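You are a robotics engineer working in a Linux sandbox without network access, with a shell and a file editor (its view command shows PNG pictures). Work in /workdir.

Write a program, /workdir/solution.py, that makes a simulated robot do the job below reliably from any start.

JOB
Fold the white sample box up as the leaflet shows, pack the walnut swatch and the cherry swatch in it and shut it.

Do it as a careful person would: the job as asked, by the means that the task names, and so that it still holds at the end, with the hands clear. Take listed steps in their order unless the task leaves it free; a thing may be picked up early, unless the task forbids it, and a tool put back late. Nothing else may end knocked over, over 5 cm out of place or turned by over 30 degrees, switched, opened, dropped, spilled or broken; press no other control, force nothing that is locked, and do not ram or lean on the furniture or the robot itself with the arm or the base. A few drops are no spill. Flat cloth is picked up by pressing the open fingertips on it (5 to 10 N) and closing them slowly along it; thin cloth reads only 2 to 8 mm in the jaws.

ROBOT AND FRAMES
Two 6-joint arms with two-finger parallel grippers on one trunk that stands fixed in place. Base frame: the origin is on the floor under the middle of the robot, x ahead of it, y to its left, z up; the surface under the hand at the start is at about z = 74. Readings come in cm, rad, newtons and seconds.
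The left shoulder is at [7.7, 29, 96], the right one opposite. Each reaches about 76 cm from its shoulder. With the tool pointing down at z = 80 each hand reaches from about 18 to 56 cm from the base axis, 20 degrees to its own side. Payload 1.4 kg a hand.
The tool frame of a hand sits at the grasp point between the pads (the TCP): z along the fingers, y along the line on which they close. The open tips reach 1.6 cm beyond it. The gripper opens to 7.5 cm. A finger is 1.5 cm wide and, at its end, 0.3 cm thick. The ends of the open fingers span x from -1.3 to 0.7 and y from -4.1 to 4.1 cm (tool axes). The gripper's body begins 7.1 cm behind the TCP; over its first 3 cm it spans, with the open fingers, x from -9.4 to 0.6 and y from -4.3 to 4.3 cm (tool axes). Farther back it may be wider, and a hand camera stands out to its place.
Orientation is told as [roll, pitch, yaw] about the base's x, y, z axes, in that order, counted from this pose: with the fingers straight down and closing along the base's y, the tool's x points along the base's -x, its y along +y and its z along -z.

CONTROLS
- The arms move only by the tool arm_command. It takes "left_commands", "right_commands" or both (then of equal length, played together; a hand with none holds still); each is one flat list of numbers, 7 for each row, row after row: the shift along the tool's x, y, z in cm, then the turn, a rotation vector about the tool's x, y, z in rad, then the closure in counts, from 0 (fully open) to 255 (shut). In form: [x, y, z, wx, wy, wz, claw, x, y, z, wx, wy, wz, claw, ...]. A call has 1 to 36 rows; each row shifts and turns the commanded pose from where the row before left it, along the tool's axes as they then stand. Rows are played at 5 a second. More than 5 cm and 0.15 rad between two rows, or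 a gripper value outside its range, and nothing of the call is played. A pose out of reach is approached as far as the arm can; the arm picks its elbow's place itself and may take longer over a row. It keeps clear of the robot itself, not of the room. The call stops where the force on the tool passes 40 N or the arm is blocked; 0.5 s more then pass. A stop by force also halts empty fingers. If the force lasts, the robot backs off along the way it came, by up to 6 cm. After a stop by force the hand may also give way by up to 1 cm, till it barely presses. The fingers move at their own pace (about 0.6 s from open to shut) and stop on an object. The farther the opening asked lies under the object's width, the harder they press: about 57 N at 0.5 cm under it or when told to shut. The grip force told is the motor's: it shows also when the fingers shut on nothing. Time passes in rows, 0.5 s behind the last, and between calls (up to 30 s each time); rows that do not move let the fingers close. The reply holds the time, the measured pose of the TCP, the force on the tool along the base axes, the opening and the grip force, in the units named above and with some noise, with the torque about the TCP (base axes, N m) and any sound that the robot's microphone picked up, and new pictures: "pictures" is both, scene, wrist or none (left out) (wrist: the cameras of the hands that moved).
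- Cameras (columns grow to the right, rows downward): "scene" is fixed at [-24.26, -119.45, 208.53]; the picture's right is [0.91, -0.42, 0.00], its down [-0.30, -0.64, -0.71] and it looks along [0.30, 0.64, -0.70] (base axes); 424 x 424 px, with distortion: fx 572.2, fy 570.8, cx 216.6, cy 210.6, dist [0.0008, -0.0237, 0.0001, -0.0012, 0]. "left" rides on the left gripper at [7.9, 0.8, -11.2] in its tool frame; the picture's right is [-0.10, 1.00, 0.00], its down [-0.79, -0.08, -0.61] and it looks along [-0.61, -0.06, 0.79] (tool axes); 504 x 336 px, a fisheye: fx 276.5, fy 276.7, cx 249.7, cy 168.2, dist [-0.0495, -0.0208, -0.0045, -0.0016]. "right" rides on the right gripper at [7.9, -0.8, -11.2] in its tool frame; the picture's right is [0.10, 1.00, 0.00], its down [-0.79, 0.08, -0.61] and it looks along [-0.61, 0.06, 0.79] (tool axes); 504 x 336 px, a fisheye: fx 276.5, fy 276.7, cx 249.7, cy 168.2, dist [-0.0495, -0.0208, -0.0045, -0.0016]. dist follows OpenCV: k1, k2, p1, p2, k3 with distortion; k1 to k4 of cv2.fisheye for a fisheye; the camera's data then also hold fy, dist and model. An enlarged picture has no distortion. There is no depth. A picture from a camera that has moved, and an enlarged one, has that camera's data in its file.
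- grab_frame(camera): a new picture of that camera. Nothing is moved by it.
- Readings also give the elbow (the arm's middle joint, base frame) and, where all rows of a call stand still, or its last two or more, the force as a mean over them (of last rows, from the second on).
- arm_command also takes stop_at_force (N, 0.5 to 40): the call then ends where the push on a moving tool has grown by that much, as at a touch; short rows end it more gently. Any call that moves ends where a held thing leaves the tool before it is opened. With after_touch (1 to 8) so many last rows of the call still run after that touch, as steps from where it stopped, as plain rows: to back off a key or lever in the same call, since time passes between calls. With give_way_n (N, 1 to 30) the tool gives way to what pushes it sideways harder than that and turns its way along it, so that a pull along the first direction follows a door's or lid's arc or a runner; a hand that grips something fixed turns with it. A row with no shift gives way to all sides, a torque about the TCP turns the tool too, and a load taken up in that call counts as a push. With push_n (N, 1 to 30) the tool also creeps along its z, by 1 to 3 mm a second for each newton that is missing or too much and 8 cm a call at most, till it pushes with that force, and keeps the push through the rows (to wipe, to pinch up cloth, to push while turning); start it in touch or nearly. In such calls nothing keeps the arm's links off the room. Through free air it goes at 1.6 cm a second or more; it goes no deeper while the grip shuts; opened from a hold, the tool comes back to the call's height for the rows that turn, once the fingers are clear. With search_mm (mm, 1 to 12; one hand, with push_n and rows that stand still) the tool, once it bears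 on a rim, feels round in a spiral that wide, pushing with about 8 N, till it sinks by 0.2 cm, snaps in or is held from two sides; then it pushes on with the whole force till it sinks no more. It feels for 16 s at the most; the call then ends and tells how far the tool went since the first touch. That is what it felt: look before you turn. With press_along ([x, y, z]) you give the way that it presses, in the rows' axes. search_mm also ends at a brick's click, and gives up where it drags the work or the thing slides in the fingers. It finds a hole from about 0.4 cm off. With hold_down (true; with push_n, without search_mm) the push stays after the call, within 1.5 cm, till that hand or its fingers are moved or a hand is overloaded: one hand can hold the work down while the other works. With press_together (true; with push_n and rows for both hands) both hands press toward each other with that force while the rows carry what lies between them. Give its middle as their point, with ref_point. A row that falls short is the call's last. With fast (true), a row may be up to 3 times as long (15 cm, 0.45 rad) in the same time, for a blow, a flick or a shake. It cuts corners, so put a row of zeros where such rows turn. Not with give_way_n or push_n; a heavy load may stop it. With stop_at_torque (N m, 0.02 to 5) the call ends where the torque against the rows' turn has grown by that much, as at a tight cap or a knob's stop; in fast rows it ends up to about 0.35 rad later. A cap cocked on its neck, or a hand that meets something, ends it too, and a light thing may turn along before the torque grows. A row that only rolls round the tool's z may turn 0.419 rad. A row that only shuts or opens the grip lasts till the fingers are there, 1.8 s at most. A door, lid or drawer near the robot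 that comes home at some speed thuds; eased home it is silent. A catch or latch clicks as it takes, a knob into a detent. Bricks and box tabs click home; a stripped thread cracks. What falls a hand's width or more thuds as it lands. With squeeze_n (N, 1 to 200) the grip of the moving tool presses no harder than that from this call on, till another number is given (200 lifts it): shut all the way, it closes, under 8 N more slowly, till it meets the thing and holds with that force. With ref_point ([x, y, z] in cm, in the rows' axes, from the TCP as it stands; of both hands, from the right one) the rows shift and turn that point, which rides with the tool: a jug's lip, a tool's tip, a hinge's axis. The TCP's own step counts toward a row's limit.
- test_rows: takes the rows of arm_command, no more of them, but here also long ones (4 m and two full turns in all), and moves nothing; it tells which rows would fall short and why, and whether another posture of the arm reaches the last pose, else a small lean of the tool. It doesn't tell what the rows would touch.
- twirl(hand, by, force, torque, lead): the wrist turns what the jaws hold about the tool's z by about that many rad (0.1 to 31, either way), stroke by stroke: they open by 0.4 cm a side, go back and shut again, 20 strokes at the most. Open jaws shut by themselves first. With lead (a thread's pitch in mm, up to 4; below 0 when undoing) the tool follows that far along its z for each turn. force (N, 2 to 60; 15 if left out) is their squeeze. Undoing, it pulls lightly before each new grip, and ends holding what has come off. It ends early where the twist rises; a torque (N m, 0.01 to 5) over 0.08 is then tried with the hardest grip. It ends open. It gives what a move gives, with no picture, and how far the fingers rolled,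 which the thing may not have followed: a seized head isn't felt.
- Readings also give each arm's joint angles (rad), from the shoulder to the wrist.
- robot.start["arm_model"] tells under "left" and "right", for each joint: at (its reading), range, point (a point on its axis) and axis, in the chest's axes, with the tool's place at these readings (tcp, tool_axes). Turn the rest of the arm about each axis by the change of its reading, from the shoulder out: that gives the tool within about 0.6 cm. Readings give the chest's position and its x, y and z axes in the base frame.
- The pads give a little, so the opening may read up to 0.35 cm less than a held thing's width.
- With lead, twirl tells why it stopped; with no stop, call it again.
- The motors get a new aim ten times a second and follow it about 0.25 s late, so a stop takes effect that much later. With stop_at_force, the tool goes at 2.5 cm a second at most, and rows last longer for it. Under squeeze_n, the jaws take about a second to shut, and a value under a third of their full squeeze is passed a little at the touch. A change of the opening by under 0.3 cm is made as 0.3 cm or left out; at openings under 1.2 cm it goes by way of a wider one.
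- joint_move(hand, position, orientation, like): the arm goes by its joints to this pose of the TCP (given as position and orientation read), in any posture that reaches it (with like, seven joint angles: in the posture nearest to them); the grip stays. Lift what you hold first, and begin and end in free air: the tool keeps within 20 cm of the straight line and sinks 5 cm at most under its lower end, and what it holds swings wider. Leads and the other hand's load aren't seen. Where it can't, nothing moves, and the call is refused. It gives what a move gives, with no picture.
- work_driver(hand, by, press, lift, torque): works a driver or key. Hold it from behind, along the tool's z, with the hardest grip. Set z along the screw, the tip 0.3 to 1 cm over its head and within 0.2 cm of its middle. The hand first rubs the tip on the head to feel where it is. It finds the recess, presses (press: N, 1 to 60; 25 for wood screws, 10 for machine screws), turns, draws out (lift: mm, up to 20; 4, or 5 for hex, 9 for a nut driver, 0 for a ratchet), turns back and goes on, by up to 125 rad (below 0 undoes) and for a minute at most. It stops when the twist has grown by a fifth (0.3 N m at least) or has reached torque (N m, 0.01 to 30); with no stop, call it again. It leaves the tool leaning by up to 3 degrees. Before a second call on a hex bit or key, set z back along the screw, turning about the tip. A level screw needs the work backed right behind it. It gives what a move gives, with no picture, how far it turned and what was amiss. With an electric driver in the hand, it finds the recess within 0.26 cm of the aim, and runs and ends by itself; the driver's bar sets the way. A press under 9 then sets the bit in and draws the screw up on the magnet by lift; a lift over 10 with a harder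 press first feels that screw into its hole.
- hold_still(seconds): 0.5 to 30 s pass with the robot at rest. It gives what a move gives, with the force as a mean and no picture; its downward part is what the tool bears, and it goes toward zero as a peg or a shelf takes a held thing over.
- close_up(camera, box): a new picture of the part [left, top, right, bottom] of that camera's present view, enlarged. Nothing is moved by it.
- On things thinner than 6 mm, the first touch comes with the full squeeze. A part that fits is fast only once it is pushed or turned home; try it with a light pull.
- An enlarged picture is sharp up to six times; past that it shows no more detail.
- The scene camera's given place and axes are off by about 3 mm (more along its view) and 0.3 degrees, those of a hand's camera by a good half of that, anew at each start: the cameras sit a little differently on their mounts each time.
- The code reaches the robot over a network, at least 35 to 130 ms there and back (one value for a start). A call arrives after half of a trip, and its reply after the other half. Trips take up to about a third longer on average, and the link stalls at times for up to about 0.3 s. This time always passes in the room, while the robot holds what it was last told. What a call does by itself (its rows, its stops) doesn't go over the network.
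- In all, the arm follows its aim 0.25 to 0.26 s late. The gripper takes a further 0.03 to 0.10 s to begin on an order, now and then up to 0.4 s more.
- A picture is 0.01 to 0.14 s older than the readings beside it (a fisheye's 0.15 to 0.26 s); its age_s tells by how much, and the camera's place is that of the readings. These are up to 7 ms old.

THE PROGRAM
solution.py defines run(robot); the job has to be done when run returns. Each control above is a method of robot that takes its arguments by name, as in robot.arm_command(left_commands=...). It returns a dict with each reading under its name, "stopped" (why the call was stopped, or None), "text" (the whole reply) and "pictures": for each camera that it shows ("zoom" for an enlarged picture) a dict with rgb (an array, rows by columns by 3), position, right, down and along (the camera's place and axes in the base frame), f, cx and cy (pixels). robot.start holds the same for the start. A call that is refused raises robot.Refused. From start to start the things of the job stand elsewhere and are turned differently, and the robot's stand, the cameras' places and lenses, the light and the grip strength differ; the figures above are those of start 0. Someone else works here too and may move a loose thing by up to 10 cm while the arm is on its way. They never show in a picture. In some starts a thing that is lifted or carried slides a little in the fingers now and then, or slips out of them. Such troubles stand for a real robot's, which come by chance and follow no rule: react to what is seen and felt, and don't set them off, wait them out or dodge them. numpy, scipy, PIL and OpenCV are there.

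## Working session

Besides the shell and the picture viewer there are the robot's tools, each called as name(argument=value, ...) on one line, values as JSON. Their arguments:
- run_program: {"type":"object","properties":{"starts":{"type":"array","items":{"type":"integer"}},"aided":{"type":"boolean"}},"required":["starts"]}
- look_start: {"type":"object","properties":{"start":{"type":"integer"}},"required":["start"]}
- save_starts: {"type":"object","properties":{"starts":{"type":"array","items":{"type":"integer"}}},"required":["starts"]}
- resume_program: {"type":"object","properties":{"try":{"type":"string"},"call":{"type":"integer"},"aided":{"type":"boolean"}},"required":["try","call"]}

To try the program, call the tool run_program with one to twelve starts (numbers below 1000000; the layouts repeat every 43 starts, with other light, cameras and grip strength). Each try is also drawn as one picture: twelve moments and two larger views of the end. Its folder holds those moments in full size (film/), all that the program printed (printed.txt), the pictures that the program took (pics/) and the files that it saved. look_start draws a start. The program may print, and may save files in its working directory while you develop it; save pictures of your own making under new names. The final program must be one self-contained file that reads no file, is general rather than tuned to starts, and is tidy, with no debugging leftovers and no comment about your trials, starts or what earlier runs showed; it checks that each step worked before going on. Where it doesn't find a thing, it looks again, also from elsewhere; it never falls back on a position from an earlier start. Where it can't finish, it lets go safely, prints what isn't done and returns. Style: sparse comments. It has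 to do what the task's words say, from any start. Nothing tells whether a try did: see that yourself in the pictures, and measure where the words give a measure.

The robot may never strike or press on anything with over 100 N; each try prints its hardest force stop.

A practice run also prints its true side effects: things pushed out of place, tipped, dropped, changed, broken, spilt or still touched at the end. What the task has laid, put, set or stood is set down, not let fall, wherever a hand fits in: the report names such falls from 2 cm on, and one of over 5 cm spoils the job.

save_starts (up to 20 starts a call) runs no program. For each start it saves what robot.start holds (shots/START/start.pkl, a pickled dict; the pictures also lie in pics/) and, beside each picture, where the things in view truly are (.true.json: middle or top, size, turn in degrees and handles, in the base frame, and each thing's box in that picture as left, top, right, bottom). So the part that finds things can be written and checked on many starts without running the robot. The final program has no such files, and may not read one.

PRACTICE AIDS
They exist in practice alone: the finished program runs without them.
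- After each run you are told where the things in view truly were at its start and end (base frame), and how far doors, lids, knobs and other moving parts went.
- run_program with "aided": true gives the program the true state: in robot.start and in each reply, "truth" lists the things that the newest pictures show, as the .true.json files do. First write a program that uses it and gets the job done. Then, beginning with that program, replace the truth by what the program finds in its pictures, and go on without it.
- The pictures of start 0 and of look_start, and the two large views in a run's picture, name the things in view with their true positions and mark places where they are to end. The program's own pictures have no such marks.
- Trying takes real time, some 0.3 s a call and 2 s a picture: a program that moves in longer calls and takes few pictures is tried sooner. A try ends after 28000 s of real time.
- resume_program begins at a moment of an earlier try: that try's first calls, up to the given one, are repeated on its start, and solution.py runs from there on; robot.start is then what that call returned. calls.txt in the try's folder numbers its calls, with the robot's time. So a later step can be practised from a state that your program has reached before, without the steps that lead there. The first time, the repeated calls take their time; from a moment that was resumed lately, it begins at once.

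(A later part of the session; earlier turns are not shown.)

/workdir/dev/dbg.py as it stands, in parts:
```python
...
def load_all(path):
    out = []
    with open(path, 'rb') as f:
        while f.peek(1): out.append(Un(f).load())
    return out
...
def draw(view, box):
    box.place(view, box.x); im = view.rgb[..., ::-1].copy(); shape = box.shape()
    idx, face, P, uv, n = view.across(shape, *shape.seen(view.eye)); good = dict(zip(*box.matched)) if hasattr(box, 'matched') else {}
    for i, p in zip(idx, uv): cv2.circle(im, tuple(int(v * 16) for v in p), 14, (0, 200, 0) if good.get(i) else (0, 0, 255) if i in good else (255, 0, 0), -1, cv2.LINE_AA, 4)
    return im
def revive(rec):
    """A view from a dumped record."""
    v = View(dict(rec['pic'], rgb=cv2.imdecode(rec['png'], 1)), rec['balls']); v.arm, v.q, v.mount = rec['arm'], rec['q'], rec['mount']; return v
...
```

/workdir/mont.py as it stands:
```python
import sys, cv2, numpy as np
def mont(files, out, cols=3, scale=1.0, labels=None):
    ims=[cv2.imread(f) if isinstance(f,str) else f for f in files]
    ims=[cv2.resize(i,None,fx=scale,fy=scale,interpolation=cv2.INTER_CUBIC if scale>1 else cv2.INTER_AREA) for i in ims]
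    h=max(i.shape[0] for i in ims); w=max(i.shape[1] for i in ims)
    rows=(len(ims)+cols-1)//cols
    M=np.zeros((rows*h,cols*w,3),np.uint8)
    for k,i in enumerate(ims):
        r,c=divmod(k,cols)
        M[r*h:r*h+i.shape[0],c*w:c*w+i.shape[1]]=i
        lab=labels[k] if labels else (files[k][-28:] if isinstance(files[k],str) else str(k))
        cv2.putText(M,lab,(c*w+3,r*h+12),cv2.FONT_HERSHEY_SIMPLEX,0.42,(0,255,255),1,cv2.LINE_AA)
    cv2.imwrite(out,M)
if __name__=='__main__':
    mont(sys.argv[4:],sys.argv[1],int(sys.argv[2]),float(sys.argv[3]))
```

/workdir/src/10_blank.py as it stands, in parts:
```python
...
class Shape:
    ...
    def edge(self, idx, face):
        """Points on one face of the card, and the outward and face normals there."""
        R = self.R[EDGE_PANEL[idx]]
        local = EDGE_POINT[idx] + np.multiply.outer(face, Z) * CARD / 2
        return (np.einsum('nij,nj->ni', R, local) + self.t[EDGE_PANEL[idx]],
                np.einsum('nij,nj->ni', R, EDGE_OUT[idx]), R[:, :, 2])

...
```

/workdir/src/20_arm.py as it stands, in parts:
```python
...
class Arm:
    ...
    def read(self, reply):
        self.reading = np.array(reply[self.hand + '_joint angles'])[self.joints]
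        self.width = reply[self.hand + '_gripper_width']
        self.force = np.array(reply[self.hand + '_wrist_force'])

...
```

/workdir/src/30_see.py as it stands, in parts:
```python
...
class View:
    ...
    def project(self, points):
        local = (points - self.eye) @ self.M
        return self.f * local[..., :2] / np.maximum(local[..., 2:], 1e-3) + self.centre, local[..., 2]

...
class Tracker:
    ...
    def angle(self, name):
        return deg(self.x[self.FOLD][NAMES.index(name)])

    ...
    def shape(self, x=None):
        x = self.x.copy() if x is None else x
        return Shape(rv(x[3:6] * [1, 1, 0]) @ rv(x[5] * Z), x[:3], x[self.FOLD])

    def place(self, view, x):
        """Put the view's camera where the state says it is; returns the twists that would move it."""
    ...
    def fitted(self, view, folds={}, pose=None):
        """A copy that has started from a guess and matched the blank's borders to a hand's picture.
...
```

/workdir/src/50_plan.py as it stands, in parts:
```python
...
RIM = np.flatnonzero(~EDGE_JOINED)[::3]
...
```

```bash
cd /workdir; cat src/80_job.py dev/dbg.py dev/lk.py dev/env.py mk.sh lg.sh dev/full.py
```

```text
# The job

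Chore = namedtuple('Chore', 'do task outcomes')  # the first outcome is the one hoped for


def chore(do, task, *details, outcomes):
    return Chore(do, lambda shape: task(shape, *details), outcomes)


class Job(Mover):

    def work(self, lines, names):
        """Do the chores that lines(name) says are left, those of a name in one place, moving the box as needed."""
        tries, begun = Counter(), None
        while pending := {name: line for name in sorted(names, key=lambda name: name != begun) if (line := lines(name))}:
            tasks = {}
            for name, line in pending.items():
                shape, tasks[name] = self.box.shape(), []
                for _, task, outcomes in line:
                    tasks[name].append(task(shape))
                    shape = shape.folded(outcomes[0])
            name = next((name for name in tasks if self.ease(tasks[name], BARE if name == begun else FAIR)), None)
            begun = name or next(iter(tasks))
            do, _, outcomes = pending[name][0] if name else (None, None, [{}])
            tries[begun, do] += 1
            if tries[begun, do] > 5:
                raise Trouble(f'the {begun} would not stay folded' if name else f'the {begun} is out of reach')
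            unchanged = {crease: self.box.angle(crease) for crease in outcomes[0]}
            try:
                if name:
                    task = tasks[name][0]
                    task.liking += self.random.normal(0, 0.1 * (tries[name, do] - 1), len(task.liking))
                    plan = self.plan(task)
                    self.trace_plan(name, do, plan)  # DEV
                    do(task, plan)
                    self.let_go(*self.arms.values())
                    self.inspect(*outcomes, unchanged, arm=plan.arm)
                else:
                    self.relocate(list(tasks.values()))
            except (Trouble, self.robot.Refused) as trouble:
                self.trace_trouble(trouble)  # DEV
                self.withdraw()
                self.inspect(unchanged, *outcomes)
            self.trace_done()  # DEV

    def prepare(self, task, plan):
        """Set the helping hand and bring the working one to its first step; gives it with its steps."""
        arm, other, shape = plan.arm, self.other(plan.arm), self.box.shape()
        if plan.help is None:
            self.park(other)
        elif not other.holding:
            self.hold(other, task.helper.way(shape, plan.help)[0])
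        self.reach(arm, task.way(shape, plan.option)[0], wait=2)
        self.confirm(arm)
        return arm, task.way(self.box.shape(), plan.option)

    def pinch_up(self, task, plan):
        arm, steps = self.prepare(task, plan)
        self.near(arm, steps[1])
        self.go(arm, steps[2:4], pace=2)
        self.grip(arm, 0, wait=1, squeeze_n=18)
        shift = (arm.where(steps[4].point) - steps[4].at) * [1, 1, 0]
        steps = [step._replace(at=step.at + shift) for step in steps]
        self.go_shut(arm, steps[4:9], pace=3)
        self.go(arm, steps[9:], pace=3, wait=2, squeeze_n=200)

    def carry_over(self, task, plan):
        arm, steps = self.prepare(task, plan)
        self.near(arm, steps[1])
        self.go(arm, steps[2:3])
        self.follow({arm: steps[3:-4]}, gain=0.5 if task.stroke is raise_front else 0.7)
        self.go(arm, steps[-4:], pace=3, wait=1)

    def turn_ear(self, task, plan):
        arm, steps = self.prepare(task, plan)
        if self.box.angle(plan.option[0]) < 70:
            self.near(arm, steps[1])
            self.follow({arm: steps[2:9]}, gain=0.5)
            self.go(arm, steps[9:12], pace=3)
        self.go(arm, steps[12:14], pace=3)
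        self.follow({arm: steps[14:15] * 2})
        self.go(arm, steps[15:], pace=3, wait=2)

    def roll_over(self, task, plan):
        arm, steps = self.prepare(task, plan)
        self.clicks = 0
        self.near(arm, steps[1])
        self.follow({arm: steps[2:-3]}, gain=0.5)
        for squeeze in (25, 35, 50):
            if arm.width > 1.15:
                self.go_shut(arm, steps[-3:-2], wait=5, squeeze_n=squeeze)
        self.go(arm, steps[-2:-1], wait=1, squeeze_n=200)
        self.go(arm, steps[-1:], pace=3, wait=2)

    def lock(self, task, plan):
        arm, steps = self.prepare(task, plan)
        if self.box.angle('top') < 84:
            self.near(arm, steps[1])
            for step in steps[2:4]:
                self.go_shut(arm, [step], pace=1.5, wait=4, squeeze_n=12)
            self.go(arm, steps[4:5], wait=1, squeeze_n=200)
            self.go(arm, steps[5:6], pace=3, wait=2)
            self.confirm(arm)
            steps = task.way(self.box.shape(), plan.option)
        self.go(arm, steps[6:7], wait=2)
        self.near(arm, steps[7], 0.15)
        for step in steps[8:12]:
            self.go(arm, [step], pace=1.5, wait=2)
        self.go(arm, steps[12:], pace=3, wait=2)

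    def lift(self, task, plan):
        arm, steps = self.prepare(task, plan)
        self.near(arm, steps[1], 0.3)
        self.grip(arm, 0, wait=0, squeeze_n=9)
        self.follow({arm: steps[3:-4]}, gain=0.4)
        self.go(arm, steps[-4:-2], pace=2.5)
        self.go(arm, steps[-2:], pace=2.5, wait=2, squeeze_n=200)

    def swing(self, task, plan):
        arm, steps = self.prepare(task, plan)
        self.go(arm, steps[1:2], wait=1)
        self.follow({arm: steps[2:-4]}, gain=0.4)
        self.go(arm, steps[-4:], pace=2.5, wait=2)

    def shut(self, task, plan):
        other, half = self.other(plan.arm), {'lid': 63, 'back': 90, 'tuck': self.box.angle('tuck')}
        self.reach(other, task.helper.way(self.box.shape(), plan.help)[0], wait=2)
        self.confirm(other)
        tuck = task.helper.way(self.box.shape().folded(half), plan.help)
        self.near(other, tuck[1])
        self.go(other, tuck[2:3])
        other.holding = tuck[2]
        arm, swing = self.prepare(task, plan)
        self.go(arm, swing[1:2], wait=1)
        self.follow({arm: swing[2:11]}, gain=0.4)
        other.holding = None
        self.go(other, [tuck[1], *tuck[3:6]], wait=2)
        self.box.expect(half, 4)
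        self.box.may_have_moved(0.5, 2)
        self.look(other, half, reach=0)
        if self.box.angle('back') + self.box.angle('lid') < 140:
            raise Trouble('the lid has slipped off the fingers')
        shape = self.box.shape()
        swing, tuck, v = task.way(shape, plan.option), task.helper.way(shape, plan.help), shape.R[0, :, 1]
        self.near(other, tuck[6])
        self.follow({other: tuck[7:9]}, gain=0.5)
        self.go(arm, swing[11:14], pace=3)
        self.near(arm, swing[14])
        backing = [swing[15]._replace(force=-v * (v @ step.force)) for step in tuck[9:-2]]
        self.follow({other: tuck[9:-3], arm: backing[:-1]}, gain=0.5)
        self.follow({other: tuck[-3:-2], arm: backing[-1:]}, pace=2)
        self.go(other, tuck[-2:], pace=2, wait=1)
        self.go(arm, swing[14:12:-1], wait=2)

    def press_flush(self, task, plan):
        arm, steps = self.prepare(task, plan)
        self.go(arm, steps[1:2], pace=3, wait=1)
        self.follow({arm: steps[2:-2]}, gain=0.4, pace=1.5)
        self.go(arm, steps[-2:], pace=2, wait=3)

    def flap_chores(self, name):
        limit, enough, rests = FLAPS[name.split()[-1]]
        ears = [ear for ear in EARS if BLANK[ear][0] == name]
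        outcomes = [{name: rest} | dict.fromkeys(ears, bent) for rest, bent in rests]
        line = [chore(self.pinch_up, nipping, name, outcomes=[{name: 14}]),
                chore(self.carry_over, sweeping, name, limit, outcomes=outcomes)]
        return line[np.searchsorted([RAISED, enough], self.box.angle(name)):]

    def ear_chores(self, name):
        side = BLANK[name][0]
        done = self.box.angle(name) > 70 and (self.box.angle(side) > 78 or 'back' in name)
        outcomes = [{name: ear, side: wall} for ear, wall in ((90, 87), (90, 68), (60, 85), (25, 85))]
        return [] if done else [chore(self.turn_ear, turning_in, name, outcomes=outcomes)]

    def front_chores(self, name):
        def folds(*angles):
            return [dict(zip(FRONT, three)) for three in angles]

        line = [chore(self.pinch_up, nipping, 'inner', outcomes=[{'inner': 12}]),
                chore(self.carry_over, fronting, raise_front, outcomes=folds((47, 36, 18), (25, 20, 15))),
                chore(self.roll_over, fronting, roll_front, outcomes=folds((90, 70, 109), (90, 90, 89), (70, 60, 45))),
                chore(self.lock, locking, outcomes=folds((90, 90, 89), (90, 75, 104), (70, 60, 55)))]
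        front, top, inner = (self.box.angle(name) for name in FRONT)
        if name == 'inner':
            return line[:int(inner < RAISED)]
        if front + top + inner > 245:
            return [] if self.clicks >= 2 and top > 83 else line[3:]
        return line[2 if front > 30 else int(front + top + inner > RAISED):]

    def lid_chores(self, name):
        def folds(*angles):
            return [dict(zip(LID, some)) for some in angles]

        line = [chore(self.lift, lifting, outcomes=folds((13, 2))),
                chore(self.swing, swinging, False, outcomes=folds((34, 3), (20, 2))),
                chore(self.shut, swinging, True, outcomes=folds((87, 82, 90), (88, 92, 87), (38, 38, 62), (38, 20, 55))),
                chore(self.press_flush, closing, outcomes=folds((88, 93, 87), (87, 82, 90), (38, 38, 62)))]
        back, lid = self.box.angle('back'), self.box.angle('lid')
        stage = np.searchsorted([RAISED, 25, 160, 178], back + lid)
        if name == 'back wall':
            return line[stage:3] if stage < 2 else []
        return line[stage:]

    def steps(self):
        """Yields what is to be done next, and does it."""
        yield 'finding the things'
        self.survey()
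        self.deliver(self.aside)
        yield 'folding the box'
        self.work(self.front_chores, ['inner'])
        self.work(self.flap_chores, SIDES)
        self.work(self.ear_chores, EARS)
        self.work(self.front_chores, ['front wall'])
        self.work(self.flap_chores, WINGS + ['tuck'])
        self.work(self.lid_chores, ['back wall'])
        yield 'packing the swatches'
        self.deliver(self.inside)
        yield 'shutting the lid'
        self.work(self.lid_chores, ['lid'])


RAISED = 7
FLAPS = {'side': (180, 78, ((86, -18), (88, -38), (70, 0), (50, 0), (30, 0))),
         'wing': (180, 86, ((93, 0), (75, 0), (55, 0), (35, 0))),
         'tuck': (108, 40, ((53, 0), (35, 0)))}  # how far to bend, where it must stay, where it and its ears may stay


def run(robot):
    job, step = Job(robot), None
    try:
        for step in job.steps():
            pass
    except (Trouble, robot.Refused) as trouble:
        print(f'Not done from {step} on: {trouble}.')
        with suppress(Trouble, robot.Refused):
            job.withdraw()
    for arm in job.arms.values():
        with suppress(Trouble, robot.Refused):
            job.park(arm)
import pickle, os, sys, time, io
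np.set_printoptions(precision=2, suppress=True, linewidth=170)
SHORT = {'left side': 'near side', 'right side': 'far side', 'left front ear': 'near front ear', 'right front ear': 'far front ear',
         'left back ear': 'near back ear', 'right back ear': 'far back ear', 'front wall': 'front', 'wall top': 'top', 'inner wall': 'inner',
         'back wall': 'back', 'lid': 'lid', 'lid flap': 'tuck', 'left lid wing': 'near wing', 'right lid wing': 'far wing'}
ABBR = {n: ''.join(w[0] for w in n.split()).upper() if ' ' in n else n for n in NAMES}
def truth(rep): return {t['name'].replace('white sample box ', ''): t for t in rep.get('truth', [])}
def true_angles(rep): return {SHORT[n]: t['now'] for n, t in truth(rep).items() if n in SHORT}
def log(*a):
    with open('log.txt', 'a') as f: print(*a, file=f)
class Counted:
    def __init__(s, robot, n=0): s.r = robot; s.n = n; s.start = robot.start; s.Refused = robot.Refused
    def __getattr__(s, k):
        f = getattr(s.r, k)
        def g(*a, **kw):
            s.n += 1
            try: rep = f(*a, **kw)
            except s.Refused as e: log('   !! #%d REFUSED' % s.n, k, str(e)[:200]); raise
            if k != 'close_up':
                odd = [l for l in rep['text'].split('\n') if not l.startswith(('time_s', 'left_', 'right_', 'chest', 'left joints', 'right joints', 'stops so far'))]
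                if odd: log('   !! #%d' % s.n, k, ' | '.join(odd)[:300])
            return rep
        return g
class Pk(pickle.Pickler):
    def persistent_id(s, o):
        if isinstance(o, type) and globals().get(o.__name__) is o and o.__name__ not in ('Counter', 'Rotation'): return o.__name__
        if isinstance(o, Counted): return 'ROBOT'
class Un(pickle.Unpickler):
    def persistent_load(s, n): return globals().get(n)
def dumps(o): b = io.BytesIO(); Pk(b).dump(o); return b.getvalue()
def load_all(path):
    out = []
    with open(path, 'rb') as f:
        while f.peek(1): out.append(Un(f).load())
    return out
def local(c, p): s = c.box.shape(); return s.R[0].T @ (p - s.t[0])
def draw(view, box):
    box.place(view, box.x); im = view.rgb[..., ::-1].copy(); shape = box.shape()
    idx, face, P, uv, n = view.across(shape, *shape.seen(view.eye)); good = dict(zip(*box.matched)) if hasattr(box, 'matched') else {}
    for i, p in zip(idx, uv): cv2.circle(im, tuple(int(v * 16) for v in p), 14, (0, 200, 0) if good.get(i) else (0, 0, 255) if i in good else (255, 0, 0), -1, cv2.LINE_AA, 4)
    return im
def revive(rec):
    """A view from a dumped record."""
    v = View(dict(rec['pic'], rgb=cv2.imdecode(rec['png'], 1)), rec['balls']); v.arm, v.q, v.mount = rec['arm'], rec['q'], rec['mount']; return v
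class Dev(Job):
    verbose = 1; T = {}; dump = True
    def take(c, reply):
        Job.take(c, reply); c.T = c.T | true_angles(reply)
    def snap(c, arm):
        view = Job.snap(c, arm); o = c.other(arm); p, R = read_pose(c.reply, arm.hand); M = R @ view.mount[1]
        view.rec = dict(n=c.robot.n, png=cv2.imencode('.png', view.rgb)[1], arm=deepcopy(arm), q=view.q, mount=view.mount, balls=o.balls(o.q)[len(HAND):], box=deepcopy(c.box), truth=truth(c.reply), T=c.T,
                        pic=dict(f=view.f, cx=view.centre[0], cy=view.centre[1], position=p + R @ view.mount[0], right=M[:, 0], down=M[:, 1], along=M[:, 2]))
        return view
    def save(c, view, **more):
        if c.dump:
            with open('looks.pkl', 'ab') as f: f.write(dumps(view.rec | more))
    def err(c, box):
        t = truth(c.reply).get('white sample box')
        if not t: return '(%.1f %.1f %.0f)' % tuple(box.pose) + ' '.join('%s=%.0f' % (ABBR[k], box.angle(k)) for k in NAMES if abs(box.angle(k)) > 3 and not 86 < box.angle(k) < 94)
        e = box.pose - [*t['centre'][:2], t['yaw']]
        return 'err(%.1f %.1f %.0f) ' % (e[0], e[1], (e[2] + 180) % 360 - 180) + ' '.join('%s=%.0f/%.0f' % (ABBR[k], box.angle(k), v) for k, v in c.T.items() if abs(box.angle(k) - v) > 3)
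    def trace_look(c, view, box, guesses):
        c.save(view, guesses=guesses, got=box); name = next(iter(guesses[0]), None)
        log('  #%d look %s %d/%d%s' % (c.robot.n, view.arm.hand[0], box.found, box.missed, '' if sound(box) else ' UNSOUND'), c.err(box), name and '[%s %.0f+-%.1f]' % (ABBR[name], box.angle(name), box.spread(name)) or '')
    def trace_survey(c, views, pose, merit):
        for v in views: c.save(v, survey=True)
        log('survey', c.box.pose, c.err(c.box), 'z %.2f' % c.table, 'leaflet', pose, '%.2f' % merit, 'table', c.top[0].min(0), c.top[0].max(0), [deg(a.offset).round(1) for a in c.arms.values()])
        for k, t in truth(c.robot.start).items():
            if 'swatch' in k or 'leaflet' in k: log('   true', k, t['centre'], t['yaw'])
    def trace_spot(c, view, pose, merit):
        ts = [t for k, t in truth(c.reply).items() if 'swatch' in k]; t = min(ts, key=lambda t: norm(t['centre'][:2] - pose[:2]), default=None)
        log('  #%d spot' % view.rec['n'], pose, '%.2f' % merit, t and (t['name'][:3], t['centre'], t['yaw'], t['tilt']))
    def trace_move(c, goal): log('#%d MOVE' % c.robot.n, c.box.pose, '->', goal)
    def trace_trouble(c, e): log('#%d TROUBLE' % c.robot.n, repr(e), c.state())
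    def trace_plan(c, name, do, plan):
        log('#%d %s %s: %s %s merit %.2f help %s' % (c.robot.n, do.__name__.upper(), name, plan.arm.hand, plan.option, plan.merit, plan.help))
    def state(c):
        t = truth(c.reply).get('white sample box')
        return 't=%.0f ' % c.reply['time_s'] + ' '.join('%s=%.0f' % (ABBR[k], c.T[k]) for k in NAMES if k in c.T and abs(c.T[k]) > 1.5) + ' ' + str(t and (*t['centre'], t['yaw'], t['tilt']))
    def trace_done(c):
        log('#%d = %s' % (c.robot.n, c.state()), '| est', c.err(c.box))
        if c.dump:
            os.makedirs('st', exist_ok=True); open('st/%d.pkl' % c.robot.n, 'wb').write(dumps({k: v for k, v in c.__dict__.items() if k != 'view'} | {'n': c.robot.n}))
    def trace(c, arm, step, lag):
        if not c.verbose: return
        B = c.box.shape().R[0]; _, _, pts, ax = arm.fk(arm.q); at = arm.where(step.point); W = np.array([70, 130, 100, 10, 10, 10]); t = truth(c.reply).get('white sample box')
        F = np.linalg.lstsq(cross(ax, at - pts) / W[:, None], (arm.aim - arm.reading) * SERVO / W, rcond=None)[0]
        ch = {k: v for k, v in c.T.items() if abs(v - c.__dict__.setdefault('shown', {}).get(k, 0)) > 1}; c.shown.update(ch)
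        log('      #%d %s at %s lag %s F %s ff %s w%.1f' % (c.robot.n, arm.hand[0], local(c, at).round(1), (lag @ B).round(1), (F @ B).round(0), (step.force @ B).round(0), arm.width), ' '.join('%s=%.0f' % (ABBR[k], v) for k, v in ch.items()), t and (*t['centre'][:2], t['yaw']))
    def carry(c, swatch, goals):
        log('#%d CARRY' % c.robot.n, swatch.pose, 'shade %.2f' % swatch.shade, '->', goals[0][0] if goals else None); out = Job.carry(c, swatch, goals); log('   to', out); return out
    def nudge(c, swatch): log('   NUDGE'); return Job.nudge(c, swatch)
    def find_swatches(c, *a, **k): Job.find_swatches(c, *a, **k); c.trace_done()
    def slide(c, way, angle): log('  #%d slide' % c.robot.n, way, '%.0f' % angle); return Job.slide(c, way, angle)
    def stages(c):
        w = lambda lines, names: lambda: c.work(lines, names)
        return dict(survey=c.survey, clear=lambda: c.deliver(c.aside), inner=w(c.front_chores, ['inner']), sides=w(c.flap_chores, SIDES), ears=w(c.ear_chores, EARS), front=w(c.front_chores, ['front wall']),
                    wings=w(c.flap_chores, WINGS + ['tuck']), back=w(c.lid_chores, ['back wall']), pack=lambda: c.deliver(c.inside), lid=w(c.lid_chores, ['lid']))
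def restore(path, robot=None, cls=None):
    d = load_all(path)[0]; c = (cls or Dev).__new__(cls or Dev); c.__dict__.update(d); c.view = None
    if robot: c.robot = Counted(robot, d['n']); c.take(robot.start)
    return c
def drive(c, first='survey', last='lid'):
    S = c.stages(); names = list(S); t0 = time.time()
    try:
        for k in names[names.index(first):names.index(last) + 1]: log('== %s (real %.0f s, cpu %.0f s)' % (k, time.time() - t0, time.process_time())); S[k]()
        log('FINISHED', c.state()); print('finished')
    except (Trouble, c.robot.Refused) as e:
        log('GAVE UP in', k, repr(e), c.state()); print('gave up in', k, e); c.withdraw()
    for arm in c.arms.values(): c.park(arm)
    log('END', c.state())
# python3 - RUN N... < dev/lk.py : pictures of these looks with the fit
exec(open('dev/env.py').read())
R={r['n']:r for r in load_all(glob.glob('runs/%s/looks.pkl'%sys.argv[1])[0])}
ims=[]
for n in sys.argv[2:]:
    r=R[int(n.rstrip('f'))]; v=revive(r)
    im=draw(v,r.get('got',r['box'])) if n.endswith('f') else v.rgb[...,::-1].copy()
    cv2.putText(im,n,(5,20),0,0.6,(0,255,255),2); ims.append(im)
k=min(3,len(ims)); ims+=[0*ims[0]]*(-len(ims)%k)
cv2.imwrite('view/a.png',np.vstack([np.hstack(ims[i:i+k]) for i in range(0,len(ims),k)]))
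import glob, json
for f in sorted(glob.glob('/workdir/src/[0-8]*.py')) + ['/workdir/dev/dbg.py']: exec(compile(open(f).read(), f, 'exec'))
from mont import mont
def loadpic(png):
    d=json.load(open(png[:-4]+'.json')); d={k:(np.array(v) if isinstance(v,list) else v) for k,v in d.items()}
    d['rgb']=cv2.imread(png)[...,::-1].copy(); return d
def truths(s):
    d=json.load(open(glob.glob(f'/workdir/shots/{s}/pics/*scene.true.json')[0])); d=d if isinstance(d,list) else d['things']
    return {t['name']:t for t in d}
def unfish(pic, f=117.):
    K=np.array([[pic['f'],0,pic['cx']],[0,pic['fy'],pic['cy']],[0,0,1.]]); P=np.array([[f,0,252],[0,f,252],[0,0,1.]])
    m=cv2.fisheye.initUndistortRectifyMap(K,np.array(pic['dist'],float),np.eye(3),P,(504,504),cv2.CV_32FC1)
    return dict(pic,rgb=cv2.remap(pic['rgb'],*m,cv2.INTER_LINEAR),f=f,cx=252,cy=252)
cat src/[0-8]*.py dev/dbg.py "$@" > solution.py
# sh lg.sh [RUN] : log without the step traces
cat ${1:-$(ls -d runs/* | tail -1)}/log.txt | grep -v '^      #' | sed -E "s/, 74.[12]//; s/ (FS|FFE|FBE|NS|NFE|NBE|front|top|inner)=(8[6-9]|9[0-2])( |$)/ /g;s/ (FS|FFE|FBE|NS|NFE|NBE|front|top|inner)=(8[6-9]|9[0-2])( |$)/ /g" | cut -c1-220
def run(robot): drive(Dev(Counted(robot)))
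```

```bash
cd /workdir; sh lg.sh runs/064_start11 | cut -c1-170 | head -150
```

```text
== survey (real 0 s, cpu 1 s)
survey [41.9  12.19 -2.91] err(0.0 -0.5 0)  z 74.12 leaflet [66.58 29.    5.97] 0.66 table [ 25. -52.] [89. 69.] [array([ 0.1, -0.5,  0.8, -0.4, -1.7, -2.8]), array([ 0. 
   true walnut swatch [37.3, -25.7, 74.8] -38.0
   true cherry swatch [58.8, -20.7, 74.8] 63.0
  #2 spot [ 36.98 -26.   -38.98] 0.93 ('wal', [37.3, -25.7, 74.8], -38.0, 0)
  #2 spot [ 58.6  -21.21  60.93] 0.67 ('che', [58.8, -20.7, 74.8], 63.0, 0)
#10 = t=22  (41.9, 12.7, -3.0, 0) | est err(0.0 -0.5 0) 
== clear (real 78 s, cpu 20 s)
#10 CARRY [ 36.98 -26.   -38.98] shade 0.44 -> [ 50 -37   0]
  #13 look r 107/9 err(-0.0 -0.6 0)  
  #13 spot [ 36.92 -26.   -38.98] 0.94 ('wal', [37.3, -25.7, 74.8], -38.0, 0)
  #31 look r 114/3 err(-0.1 -0.6 0)  
  #31 spot [ 50.   -36.81   0.  ] 0.95 ('wal', [50.3, -36.4, 74.8], 1.0, 0)
   to [ 50 -37]
#31 = t=63  (41.9, 12.7, -3.0, 0) | est err(-0.1 -0.6 0) 
#31 CARRY [ 58.6  -21.21  60.93] shade 0.62 -> [ 36 -37   0]
  #33 look r 209/39 err(-0.1 -0.7 0)  
  #33 spot [ 58.54 -21.33  63.53] 0.94 ('che', [58.8, -20.7, 74.8], 63.0, 0)
  #48 look r 182/33 err(-0.1 -0.7 0)  
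  #48 spot [ 35.79 -36.6   -2.6 ] 0.80 ('che', [36.2, -36.4, 74.8], 0.0, 0)
   to [ 36 -37]
#48 = t=85  (41.9, 12.7, -3.0, 0) | est err(-0.1 -0.7 0) 
== inner (real 148 s, cpu 22 s)
#48 PINCH_UP inner: left ('inner', -2.4, -1, 0) merit 0.64 help None
  #51 look l 244/8 err(-0.4 -0.9 0)  
  #57 look l 240/7 err(-0.5 -1.1 -1)  [inner 9+-3.6]
  #59 look l 350/14 err(-0.3 -1.0 -1)  [inner 10+-3.0]
#59 = t=107 inner=10 (41.9, 12.5, -2.0, 0) | est err(-0.3 -1.0 -1) 
== sides (real 184 s, cpu 23 s)
#59 MOVE [41.56 11.5  -2.93] -> [ 39.   2. -30.]
  #59 slide [-2.56 -9.5   0.  ] -27
  #61 look l 200/2 err(-0.4 -0.4 -1)  
  #67 look r 281/7 err(-0.6 -0.6 -1)  
  #75 look r 257/21 err(-0.9 -0.3 -0)  
  #78 look l 277/28 err(-0.7 -0.5 -1)  
  #78 slide [-0.33 -1.61  0.  ] -6
  #80 look l 225/3 err(-0.5 -0.4 -1)  
  #86 look r 145/7 err(-0.5 -0.4 -0)  
  #92 look r 137/5 err(-0.7 -0.3 -0)  
  #95 look l 325/19 err(-0.6 -0.4 -1)  
#95 = t=167 inner=10 (39.7, 2.9, -27.0, 0) | est err(-0.6 -0.4 -1) 
#95 PINCH_UP far side: right ('far side', -5.5, -1, 0) merit 1.05 help None
  #98 look r 217/34 err(-0.6 -0.3 -1)  
  #106 look r 207/52 err(-0.4 -0.3 -0) FS=11/14 [FS 11+-4.3]
  #108 look r 314/13 err(-0.5 -0.2 -0)  [FS 13+-4.3]
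#108 = t=194 inner=10 FS=14 (39.5, 3.1, -28.0, 0) | est err(-0.5 -0.2 -0) 
#108 CARRY_OVER far side: right ('far side', 180, -5.5, -1, 14, (12, 32)) merit 1.50 help (('base', np.float64(-5.0), 3), 25, 7.5, 240, 0, 240)
  #111 look l 193/9 err(-0.7 -0.2 -0)  
  #116 look r 189/34 err(-0.6 -0.1 -0)  
  #139 look r 125/41 err(-0.8 -0.1 0) FS=66/82 FFE=2/-17 FBE=0/-17 [FS 66+-2.4]
  #142 look r 245/58 err(-0.7 -0.2 -0) FFE=5/-17 FBE=0/-17 [FS 81+-1.1]
#142 = t=244 inner=10 FS=82 FFE=-17 FBE=-17 (39.5, 3.1, -28.0, 0) | est err(-0.7 -0.2 -0) FFE=5/-17 FBE=0/-17
#142 PINCH_UP near side: right ('near side', 0, 1, 0) merit 1.30 help None
  #144 look r 165/31 err(-0.7 -0.0 -0) FFE=5/-17 FBE=-1/-17 
   !! #148 arm_command stopped in row 1 (right hand): the force on the tool passed its limit at 40 N (the readings are from after the stop); the commanded pose is now the
  #151 look r 162/30 err(-0.8 0.2 -1) FFE=5/-17 FBE=-1/-17 [NS 13+-3.9]
  #154 look r 213/55 err(-0.7 0.2 -1) FFE=5/-17 FBE=-3/-17 [NS 12+-4.3]
#154 = t=262 inner=10 FS=82 FFE=-17 FBE=-17 NS=13 (39.5, 3.1, -27.0, 0) | est err(-0.7 0.2 -1) FFE=5/-17 FBE=-3/-17
#154 CARRY_OVER near side: left ('near side', 180, 5.5, -1, 28, (12, 12)) merit 1.44 help (('base', np.float64(1.5), -6), 25, 7.5, 0, 0, 0)
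  #156 look r 220/37 err(-0.5 -0.0 -1) FFE=5/-17 FBE=-4/-17 
  #161 look l 161/24 err(-0.6 -0.2 -1) FFE=5/-17 FBE=-5/-17 
  #183 look l 160/22 err(-0.7 -0.2 -0) inner=13/10 FFE=5/-17 FBE=-9/-17 [NS 68+-1.6]
#183 = t=298 inner=10 FS=82 FFE=-17 FBE=-17 NS=68 (39.6, 3.1, -28.0, 0) | est err(-0.7 -0.2 -0) inner=13/10 FFE=5/-17 FBE=-9/-17
#183 CARRY_OVER near side: left ('near side', 180, 3, -1, 28, (12, 12)) merit 0.60 help (('base', np.float64(5.0), -6), 25, 7.5, 0, 14, 0)
  #185 look r 153/25 err(-0.7 0.0 -0) FS=85/82 FFE=4/-17 FBE=-11/-17 
  #190 look l 151/9 err(-0.7 -0.2 0) FS=86/82 FFE=4/-17 FBE=-12/-17 
  #211 look l 130/40 err(-0.9 -0.3 -0) inner=13/10 FS=86/82 FFE=4/-17 FBE=-12/-17 [NS 87+-2.3]
  #214 look r 269/42 err(-0.6 -0.1 0) inner=14/10 FS=85/82 FFE=4/-17 [NS 88+-0.9]
#214 = t=336 inner=10 FS=82 FFE=-17 FBE=-17 NFE=-37 NBE=-37 (39.6, 3.1, -28.0, 0) | est err(-0.6 -0.1 0) inner=14/10 FS=85/82 FFE=4/-17
== ears (real 560 s, cpu 49 s)
#214 TURN_EAR near back ear: left ('near back ear', 1, 24) merit 1.50 help (('base', 0, np.float64(-10.0)), 16, 7.5, 90, 28, 90)
  #216 look r 180/25 err(-0.7 -0.3 -0) FS=85/82 FFE=4/-17 
  #221 look l 222/31 err(-0.6 -0.4 0) FS=85/82 FFE=4/-17 
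  #239 look l 237/51 err(-0.7 -0.2 0) NBE=24/85 FFE=4/-17 [NBE 24+-5.8]
  #242 look l 240/26 err(-0.7 -0.2 -0) FFE=3/-17 [NBE 86+-3.2]
#242 = t=379 inner=10 FS=82 FFE=-17 FBE=-17 NFE=-37 NBE=85 (39.6, 3.1, -28.0, 0) | est err(-0.7 -0.2 -0) FFE=3/-17
#242 TURN_EAR far front ear: right ('far front ear', -1, 18) merit 1.50 help (('base', -4, np.float64(10.0)), 16, 7.5, 30, 0, 30)
  #244 look l 159/38 err(-0.8 -0.3 -0) FFE=3/-17 
  #248 look r 156/32 err(-0.7 -0.2 -0) FFE=4/-17 
  #264 look r 203/37 err(-0.6 -0.2 -0)  [FFE 89+-2.9]
  #267 look r 261/38 err(-0.6 -0.1 -0)  [FFE 92+-2.6]
#267 = t=414 inner=10 FS=83 FBE=-17 NFE=-37 NBE=85 (39.6, 3.1, -28.0, 0) | est err(-0.6 -0.1 -0) 
#267 MOVE [ 39.     2.98 -28.27] -> [ 39.   2. -15.]
  #267 slide [-0.   -0.98  0.  ] 13
  #269 look l 192/10 err(-0.7 -0.0 -0)  
  #274 look r 188/17 err(-0.8 -0.1 -0)  
  #281 look r 177/31 err(-0.7 -0.2 -0)  
  #284 look r 285/40 err(-0.7 -0.2 -0)  
  #284 slide [ 0.09 -0.11  0.  ] 4
  #286 look l 180/0 err(-0.6 -0.2 -0)  
  #291 look r 203/20 err(-0.6 -0.2 -0)  
  #297 look r 193/28 err(-0.6 -0.2 -0)  
  #300 look l 258/27 err(-0.5 -0.2 -0)  
#300 = t=463 inner=10 FS=82 FBE=-17 NFE=-37 NBE=85 (39.5, 2.1, -17.0, 0) | est err(-0.5 -0.2 -0) 
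#300 TURN_EAR far back ear: left ('far back ear', -1, 32) merit 0.19 help (('base', -4, np.float64(-10.0)), 16, 7.5, 120, 28, 120)
  #303 look r 222/35 err(-0.5 -0.0 -0)  
  #307 look l 154/61 err(-0.4 -0.2 -1)  
  #326 look l 75/71 UNSOUND err(-0.2 -0.2 -0) FS=87/83 [FBE 90+-6.0]
  #329 look l 213/40 err(-0.5 -0.2 -0)  [FBE 89+-2.5]
#329 = t=507 inner=10 FS=83 NFE=-37 NBE=85 (39.1, 2.3, -16.0, 0) | est err(-0.5 -0.2 -0) 
#329 TURN_EAR near front ear: right ('near front ear', -1, 18) merit 0.57 help (('base', 4, np.float64(10.0)), 16, 7.5, 330, 0, 330)
  #331 look l 223/57 err(-0.5 -0.2 0)  
  #336 look r 206/36 err(-0.5 -0.3 -0)  
  #353 look r 223/32 err(-0.6 -0.2 -0)  [NFE 92+-2.8]
  #356 look l 225/40 err(-0.7 -0.2 0) NFE=24/89 [NFE 24+-5.9]
#356 = t=547 inner=10 FS=83 NFE=89 NBE=85 (39.1, 2.3, -16.0, 0) | est err(-0.7 -0.2 0) NFE=24/89
#356 MOVE [ 38.43   2.09 -15.89] -> [ 41.   2. -15.]
  #356 slide [ 2.57 -0.09  0.  ] 1
  #358 look l 134/26 err(-0.6 -0.1 -0) NFE=24/89 
  #365 look l 144/20 err(-1.0 -0.3 -1) NFE=24/89 
  #367 look l 198/34 err(-0.8 -0.2 -1) NFE=24/89 
#367 = t=562 inner=10 FS=83 NFE=89 NBE=85 (41.1, 1.7, -15.0, 0) | est err(-0.8 -0.2 -1) NFE=24/89
#367 TURN_EAR near front ear: right ('near front ear', -1, 18) merit 0.23 help (('base', 4, np.float64(10.0)), 16, 7.5, 330, 0, 330)
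  #369 look l 201/49 err(-0.7 -0.3 -1) NFE=24/89 inner=14/10 
  #375 look r 172/15 err(-0.7 -0.2 -0) NFE=24/89 inner=13/10 
   !! #380 arm_command stopped in row 2 (right hand): the force on the tool passed its limit at 48 N (the readings are from after the stop); the commanded pose is now the
  #394 look r 177/53 err(-0.7 -0.0 -1)  [NFE 90+-6.0]
  #398 look l 254/36 err(-0.5 -0.2 -1) NFE=24/90 [NFE 24+-6.0]
#398 = t=606 inner=10 FS=83 NFE=90 NBE=85 (46.7, 5.0, -22.0, 0) | est err(-0.5 -0.2 -1) NFE=24/90
#398 TURN_EAR near front ear: right ('near front ear', -1, 32) merit 1.50 help (('base', -4, np.float64(10.0)), 16, 7.5, 0, 0, 0)
  #400 look l 252/37 err(-0.6 -0.2 -1) NFE=23/90 inner=13/10 
  #405 look r 188/30 err(-0.6 -0.2 -1) NFE=23/90 
  #421 look r 239/81 err(-0.3 -0.7 -1)  [NFE 90+-5.0]
  #424 look l 313/35 err(-0.5 -0.6 -1) NFE=24/90 [NFE 24+-6.0]
#424 = t=644 inner=10 FS=83 NS=82 NBE=85 (46.6, 7.3, -22.0, 0) | est err(-0.5 -0.6 -1) NFE=24/90
#424 TURN_EAR near front ear: right ('near front ear', -1, 32) merit 1.50 help (('base', -4, np.float64(10.0)), 16, 7.5, 0, 0, 0)
  #426 look l 244/37 err(-0.5 -0.3 -0) NFE=22/90 inner=13/10 FS=86/83 
  #432 look r 183/28 err(-0.6 -0.4 -0) NFE=22/90 
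  #449 look r 230/59 err(-0.6 -0.2 -0)  [NFE 92+-4.1]
  #452 look l 308/41 err(-0.6 -0.3 0) NFE=25/90 FS=86/82 [NFE 25+-6.0]
#452 = t=684 inner=10 FS=82 NFE=90 NBE=85 (44.8, 9.3, -28.0, 0) | est err(-0.6 -0.3 0) NFE=25/90 FS=86/82
#452 TURN_EAR near front ear: right ('near front ear', -1, 25) merit 1.50 help (('base', -4, np.float64(10.0)), 16, 7.5, 0, 0, 0)
  #454 look l 258/73 err(-0.6 -0.2 0) NFE=24/90 FS=86/82 
  #460 look r 174/23 err(-0.7 -0.3 0) NFE=24/90 
  #479 look r 238/42 err(-0.7 -0.2 -1)  [NFE 91+-3.9]
  #482 look l 234/35 err(-0.6 -0.3 -1)  [NFE 92+-5.6]
#482 = t=728 inner=10 FS=82 NFE=90 NBE=85 (43.6, 12.1, -31.0, 0) | est err(-0.6 -0.3 -1) 
== front (real 1138 s, cpu 80 s)
#482 CARRY_OVER front wall: right (0, -1, 0) merit 1.30 help (('base', 0, 5.5), 25, 0.0, 45, 20, -55)
  #484 look l 259/20 err(-0.6 -0.3 -1)  
  #489 look r 191/54 err(-0.5 -0.3 -1) FS=85/82 
  #504 look r 213/74 err(-0.4 -0.2 -1) FS=86/83 FFE=91/88 [front 46+-1.9]
#504 = t=758 front=47 top=37 inner=15 FS=83 NFE=90 NBE=85 (43.6, 12.1, -31.0, 0) | est err(-0.4 -0.2 -1) FS=86/83 FFE=91/88
#504 ROLL_OVER front wall: right (0, -1, 0) merit 1.23 help (('base', 0, 5.5), 25, 0.0, 45, 20, -55)
  #506 look l 229/32 err(-0.5 -0.3 -1) FS=87/83 
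  #513 look r 199/54 err(-0.3 -0.2 -1) FS=87/83 
   !! #521 arm_command stopped in row 1 (right hand): the held thing left the tool; the commanded pose is now the measured one
#521 TROUBLE Trouble('an arm was stopped') t=778 top=96 inner=30 NS=90 NBE=85 (43.6, 12.2, -31.0, 0)
  #529 look l 240/79 err(-0.5 -0.6 -0) front=55/50 top=59/51 inner=45/15 [front 55+-2.3]
#529 = t=792 front=50 top=51 inner=15 FS=83 NFE=89 NBE=85 (43.9, 12.8, -31.0, 0) | est err(-0.5 -0.6 -0) front=55/50 top=59/51 inner=45/15
```

```bash
cd /workdir; export OMP_NUM_THREADS=1 OPENBLAS_NUM_THREADS=1; cat > dev/lk2.py <<'EOF'
# python3 - RUN N < dev/lk2.py : the fits of all guesses of a look, enlarged
exec(open('dev/env.py').read())
R={r['n']:r for r in load_all(glob.glob('runs/%s/looks.pkl'%sys.argv[1])[0])}
ims=[]
for n in sys.argv[2:]:
    r=R[int(n)]; v=revive(r)
    for g in [None]+list(r['guesses'])[:5]:
        if g is None: im=v.rgb[...,::-1].copy(); b=r['got']; b.place(v,b.x); uv=v.project(b.shape().edge(RIM,0*RIM)[0])[0]; lo=np.clip(uv.min(0)-15,0,400).astype(int); s=int(min((np.clip(uv.max(0)+15,0,504)-lo).max(),504-lo.max()))
        else:
            b=r['box'].fitted(v,g); im=draw(v,b); print(n,g,b.found,b.missed,{k:round(b.angle(k)) for k in g})
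        ims.append(cv2.resize(im[lo[1]:lo[1]+s,lo[0]:lo[0]+s],(500,500),interpolation=cv2.INTER_CUBIC))
k=3; ims+=[0*ims[0]]*(-len(ims)%k)
cv2.imwrite('view/a.png',np.vstack([np.hstack(ims[i:i+k]) for i in range(0,len(ims),k)]))
EOF
python3 - 064_start11 424 < dev/lk2.py
```

```text
424 {'near front ear': 90, 'near side': 87} 314 46 {'near front ear': 92, 'near side': 84}
424 {'near front ear': 90, 'near side': 68} 305 52 {'near front ear': 91, 'near side': 81}
424 {'near front ear': 60, 'near side': 85} 277 47 {'near front ear': 60, 'near side': 84}
424 {'near front ear': 25, 'near side': 85} 276 33 {'near front ear': 25, 'near side': 84}
424 {'near front ear': np.float64(24.14829792814456), 'near side': np.float64(89.53854518243739)} 313 35 {'near front ear': 24, 'near side': 85}
```

View /workdir/view/a.png

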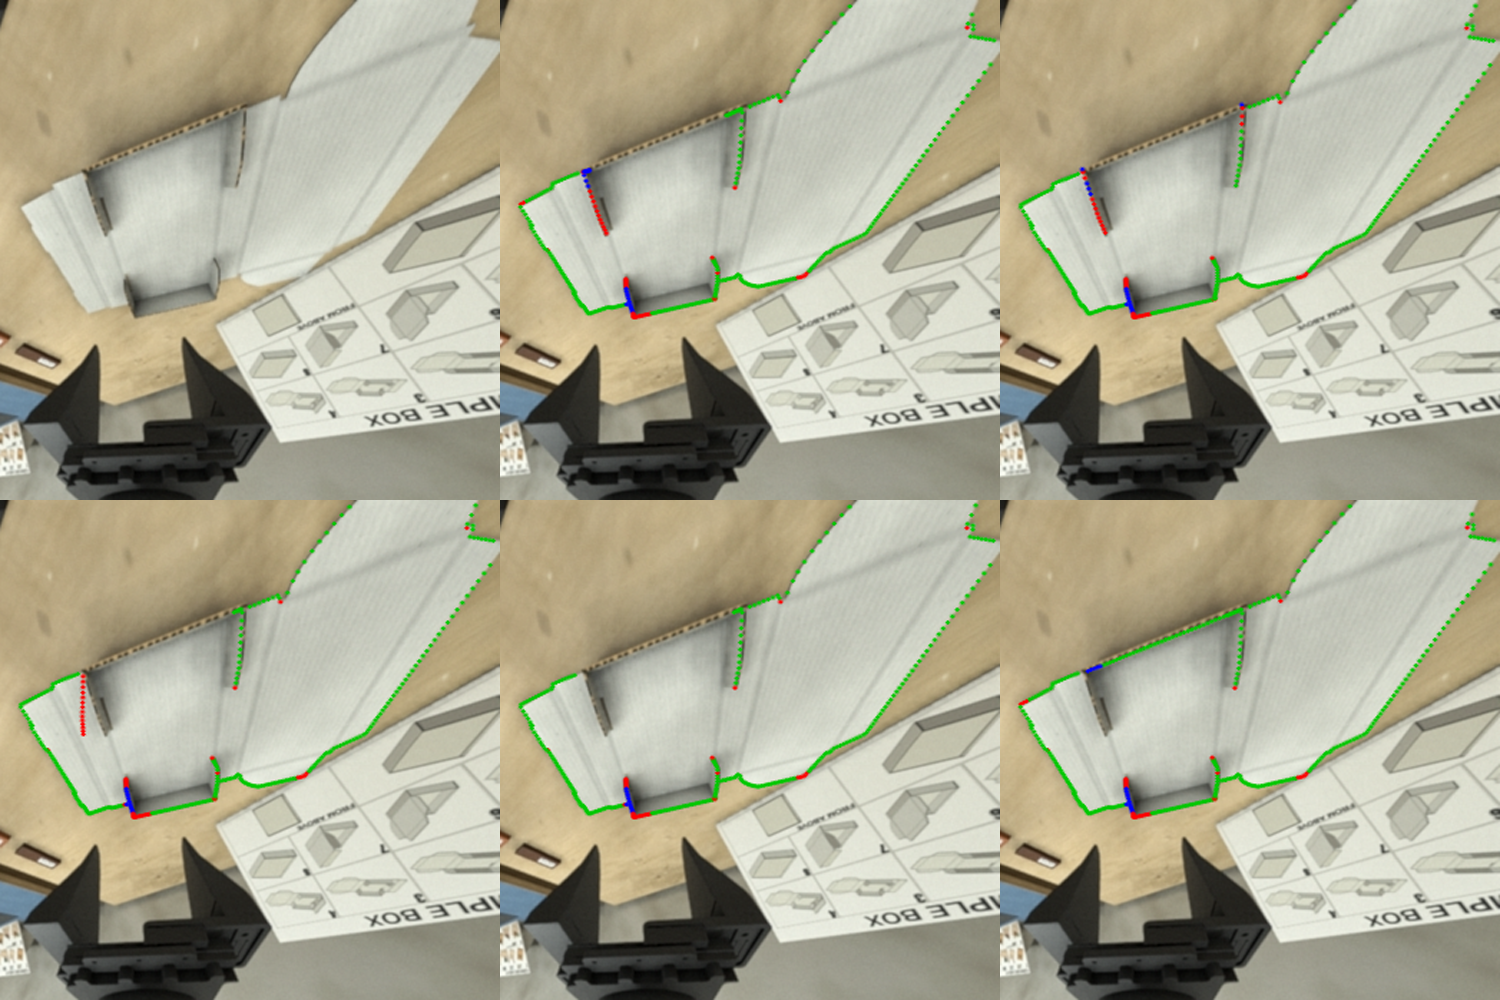

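```bash
cd /workdir; export OMP_NUM_THREADS=1 OPENBLAS_NUM_THREADS=1; python3 - <<'EOF'
import glob,json,cv2,numpy as np
ims=[]
for s in range(0,40):
    f=glob.glob(f'shots/{s}/pics/*scene.png')[0]; d=json.load(open(f[:-4]+'.json'))
    print(s,np.round(d['position']),round(d['f']),end=' | ')
    if s<12: ims.append(cv2.imread(f))
cv2.imwrite('view/a.png',np.vstack([np.hstack(ims[i:i+4]) for i in range(0,12,4)]))
EOF
```

```text
0 [ -24. -119.  209.] 572 | 1 [ -22. -150.  227.] 572 | 2 [  4.  71. 139.] 356 | 3 [ 35. -72. 156.] 572 | 4 [  6.   3. 177.] 407 | 5 [ 14.  80. 156.] 459 | 6 [ 14.  88. 190.] 558 | 7 [-34.  44. 187.] 572 | 8 [ 15.  15. 179.] 394 | 9 [ 27.  58. 150.] 439 | 10 [ -2.  71. 139.] 391 | 11 [ 23.  73. 155.] 424 | 12 [ 21.  77. 142.] 374 | 13 [-11. -40. 163.] 557 | 14 [ 13. -95. 152.] 572 | 15 [ 22. -59. 165.] 396 | 16 [  7.   3. 181.] 360 | 17 [  4.  80. 140.] 369 | 18 [ -4.  90. 183.] 532 | 19 [ -2.  -2. 210.] 572 | 20 [ 18.  78. 149.] 413 | 21 [ 16. -20. 177.] 473 | 22 [ 15.  71. 140.] 366 | 23 [  0.  93. 182.] 562 | 24 [  9. -48. 168.] 566 | 25 [  2.  -1. 149.] 223 | 26 [ 20. -58. 168.] 560 | 27 [  9.  74. 158.] 382 | 28 [  7.  87. 140.] 452 | 29 [ 13.  82. 142.] 351 | 30 [ 29.  79. 147.] 405 | 31 [ 15.  64. 164.] 378 | 32 [  9.  82. 143.] 435 | 33 [  35. -106.  156.] 522 | 34 [-13. -30. 169.] 572 | 35 [  8.  73. 145.] 412 | 36 [ -5. -76. 187.] 572 | 37 [  3. -48. 171.] 450 | 38 [ -3.   8. 172.] 572 | 39 [ 26.  75. 152.] 386 | 
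```

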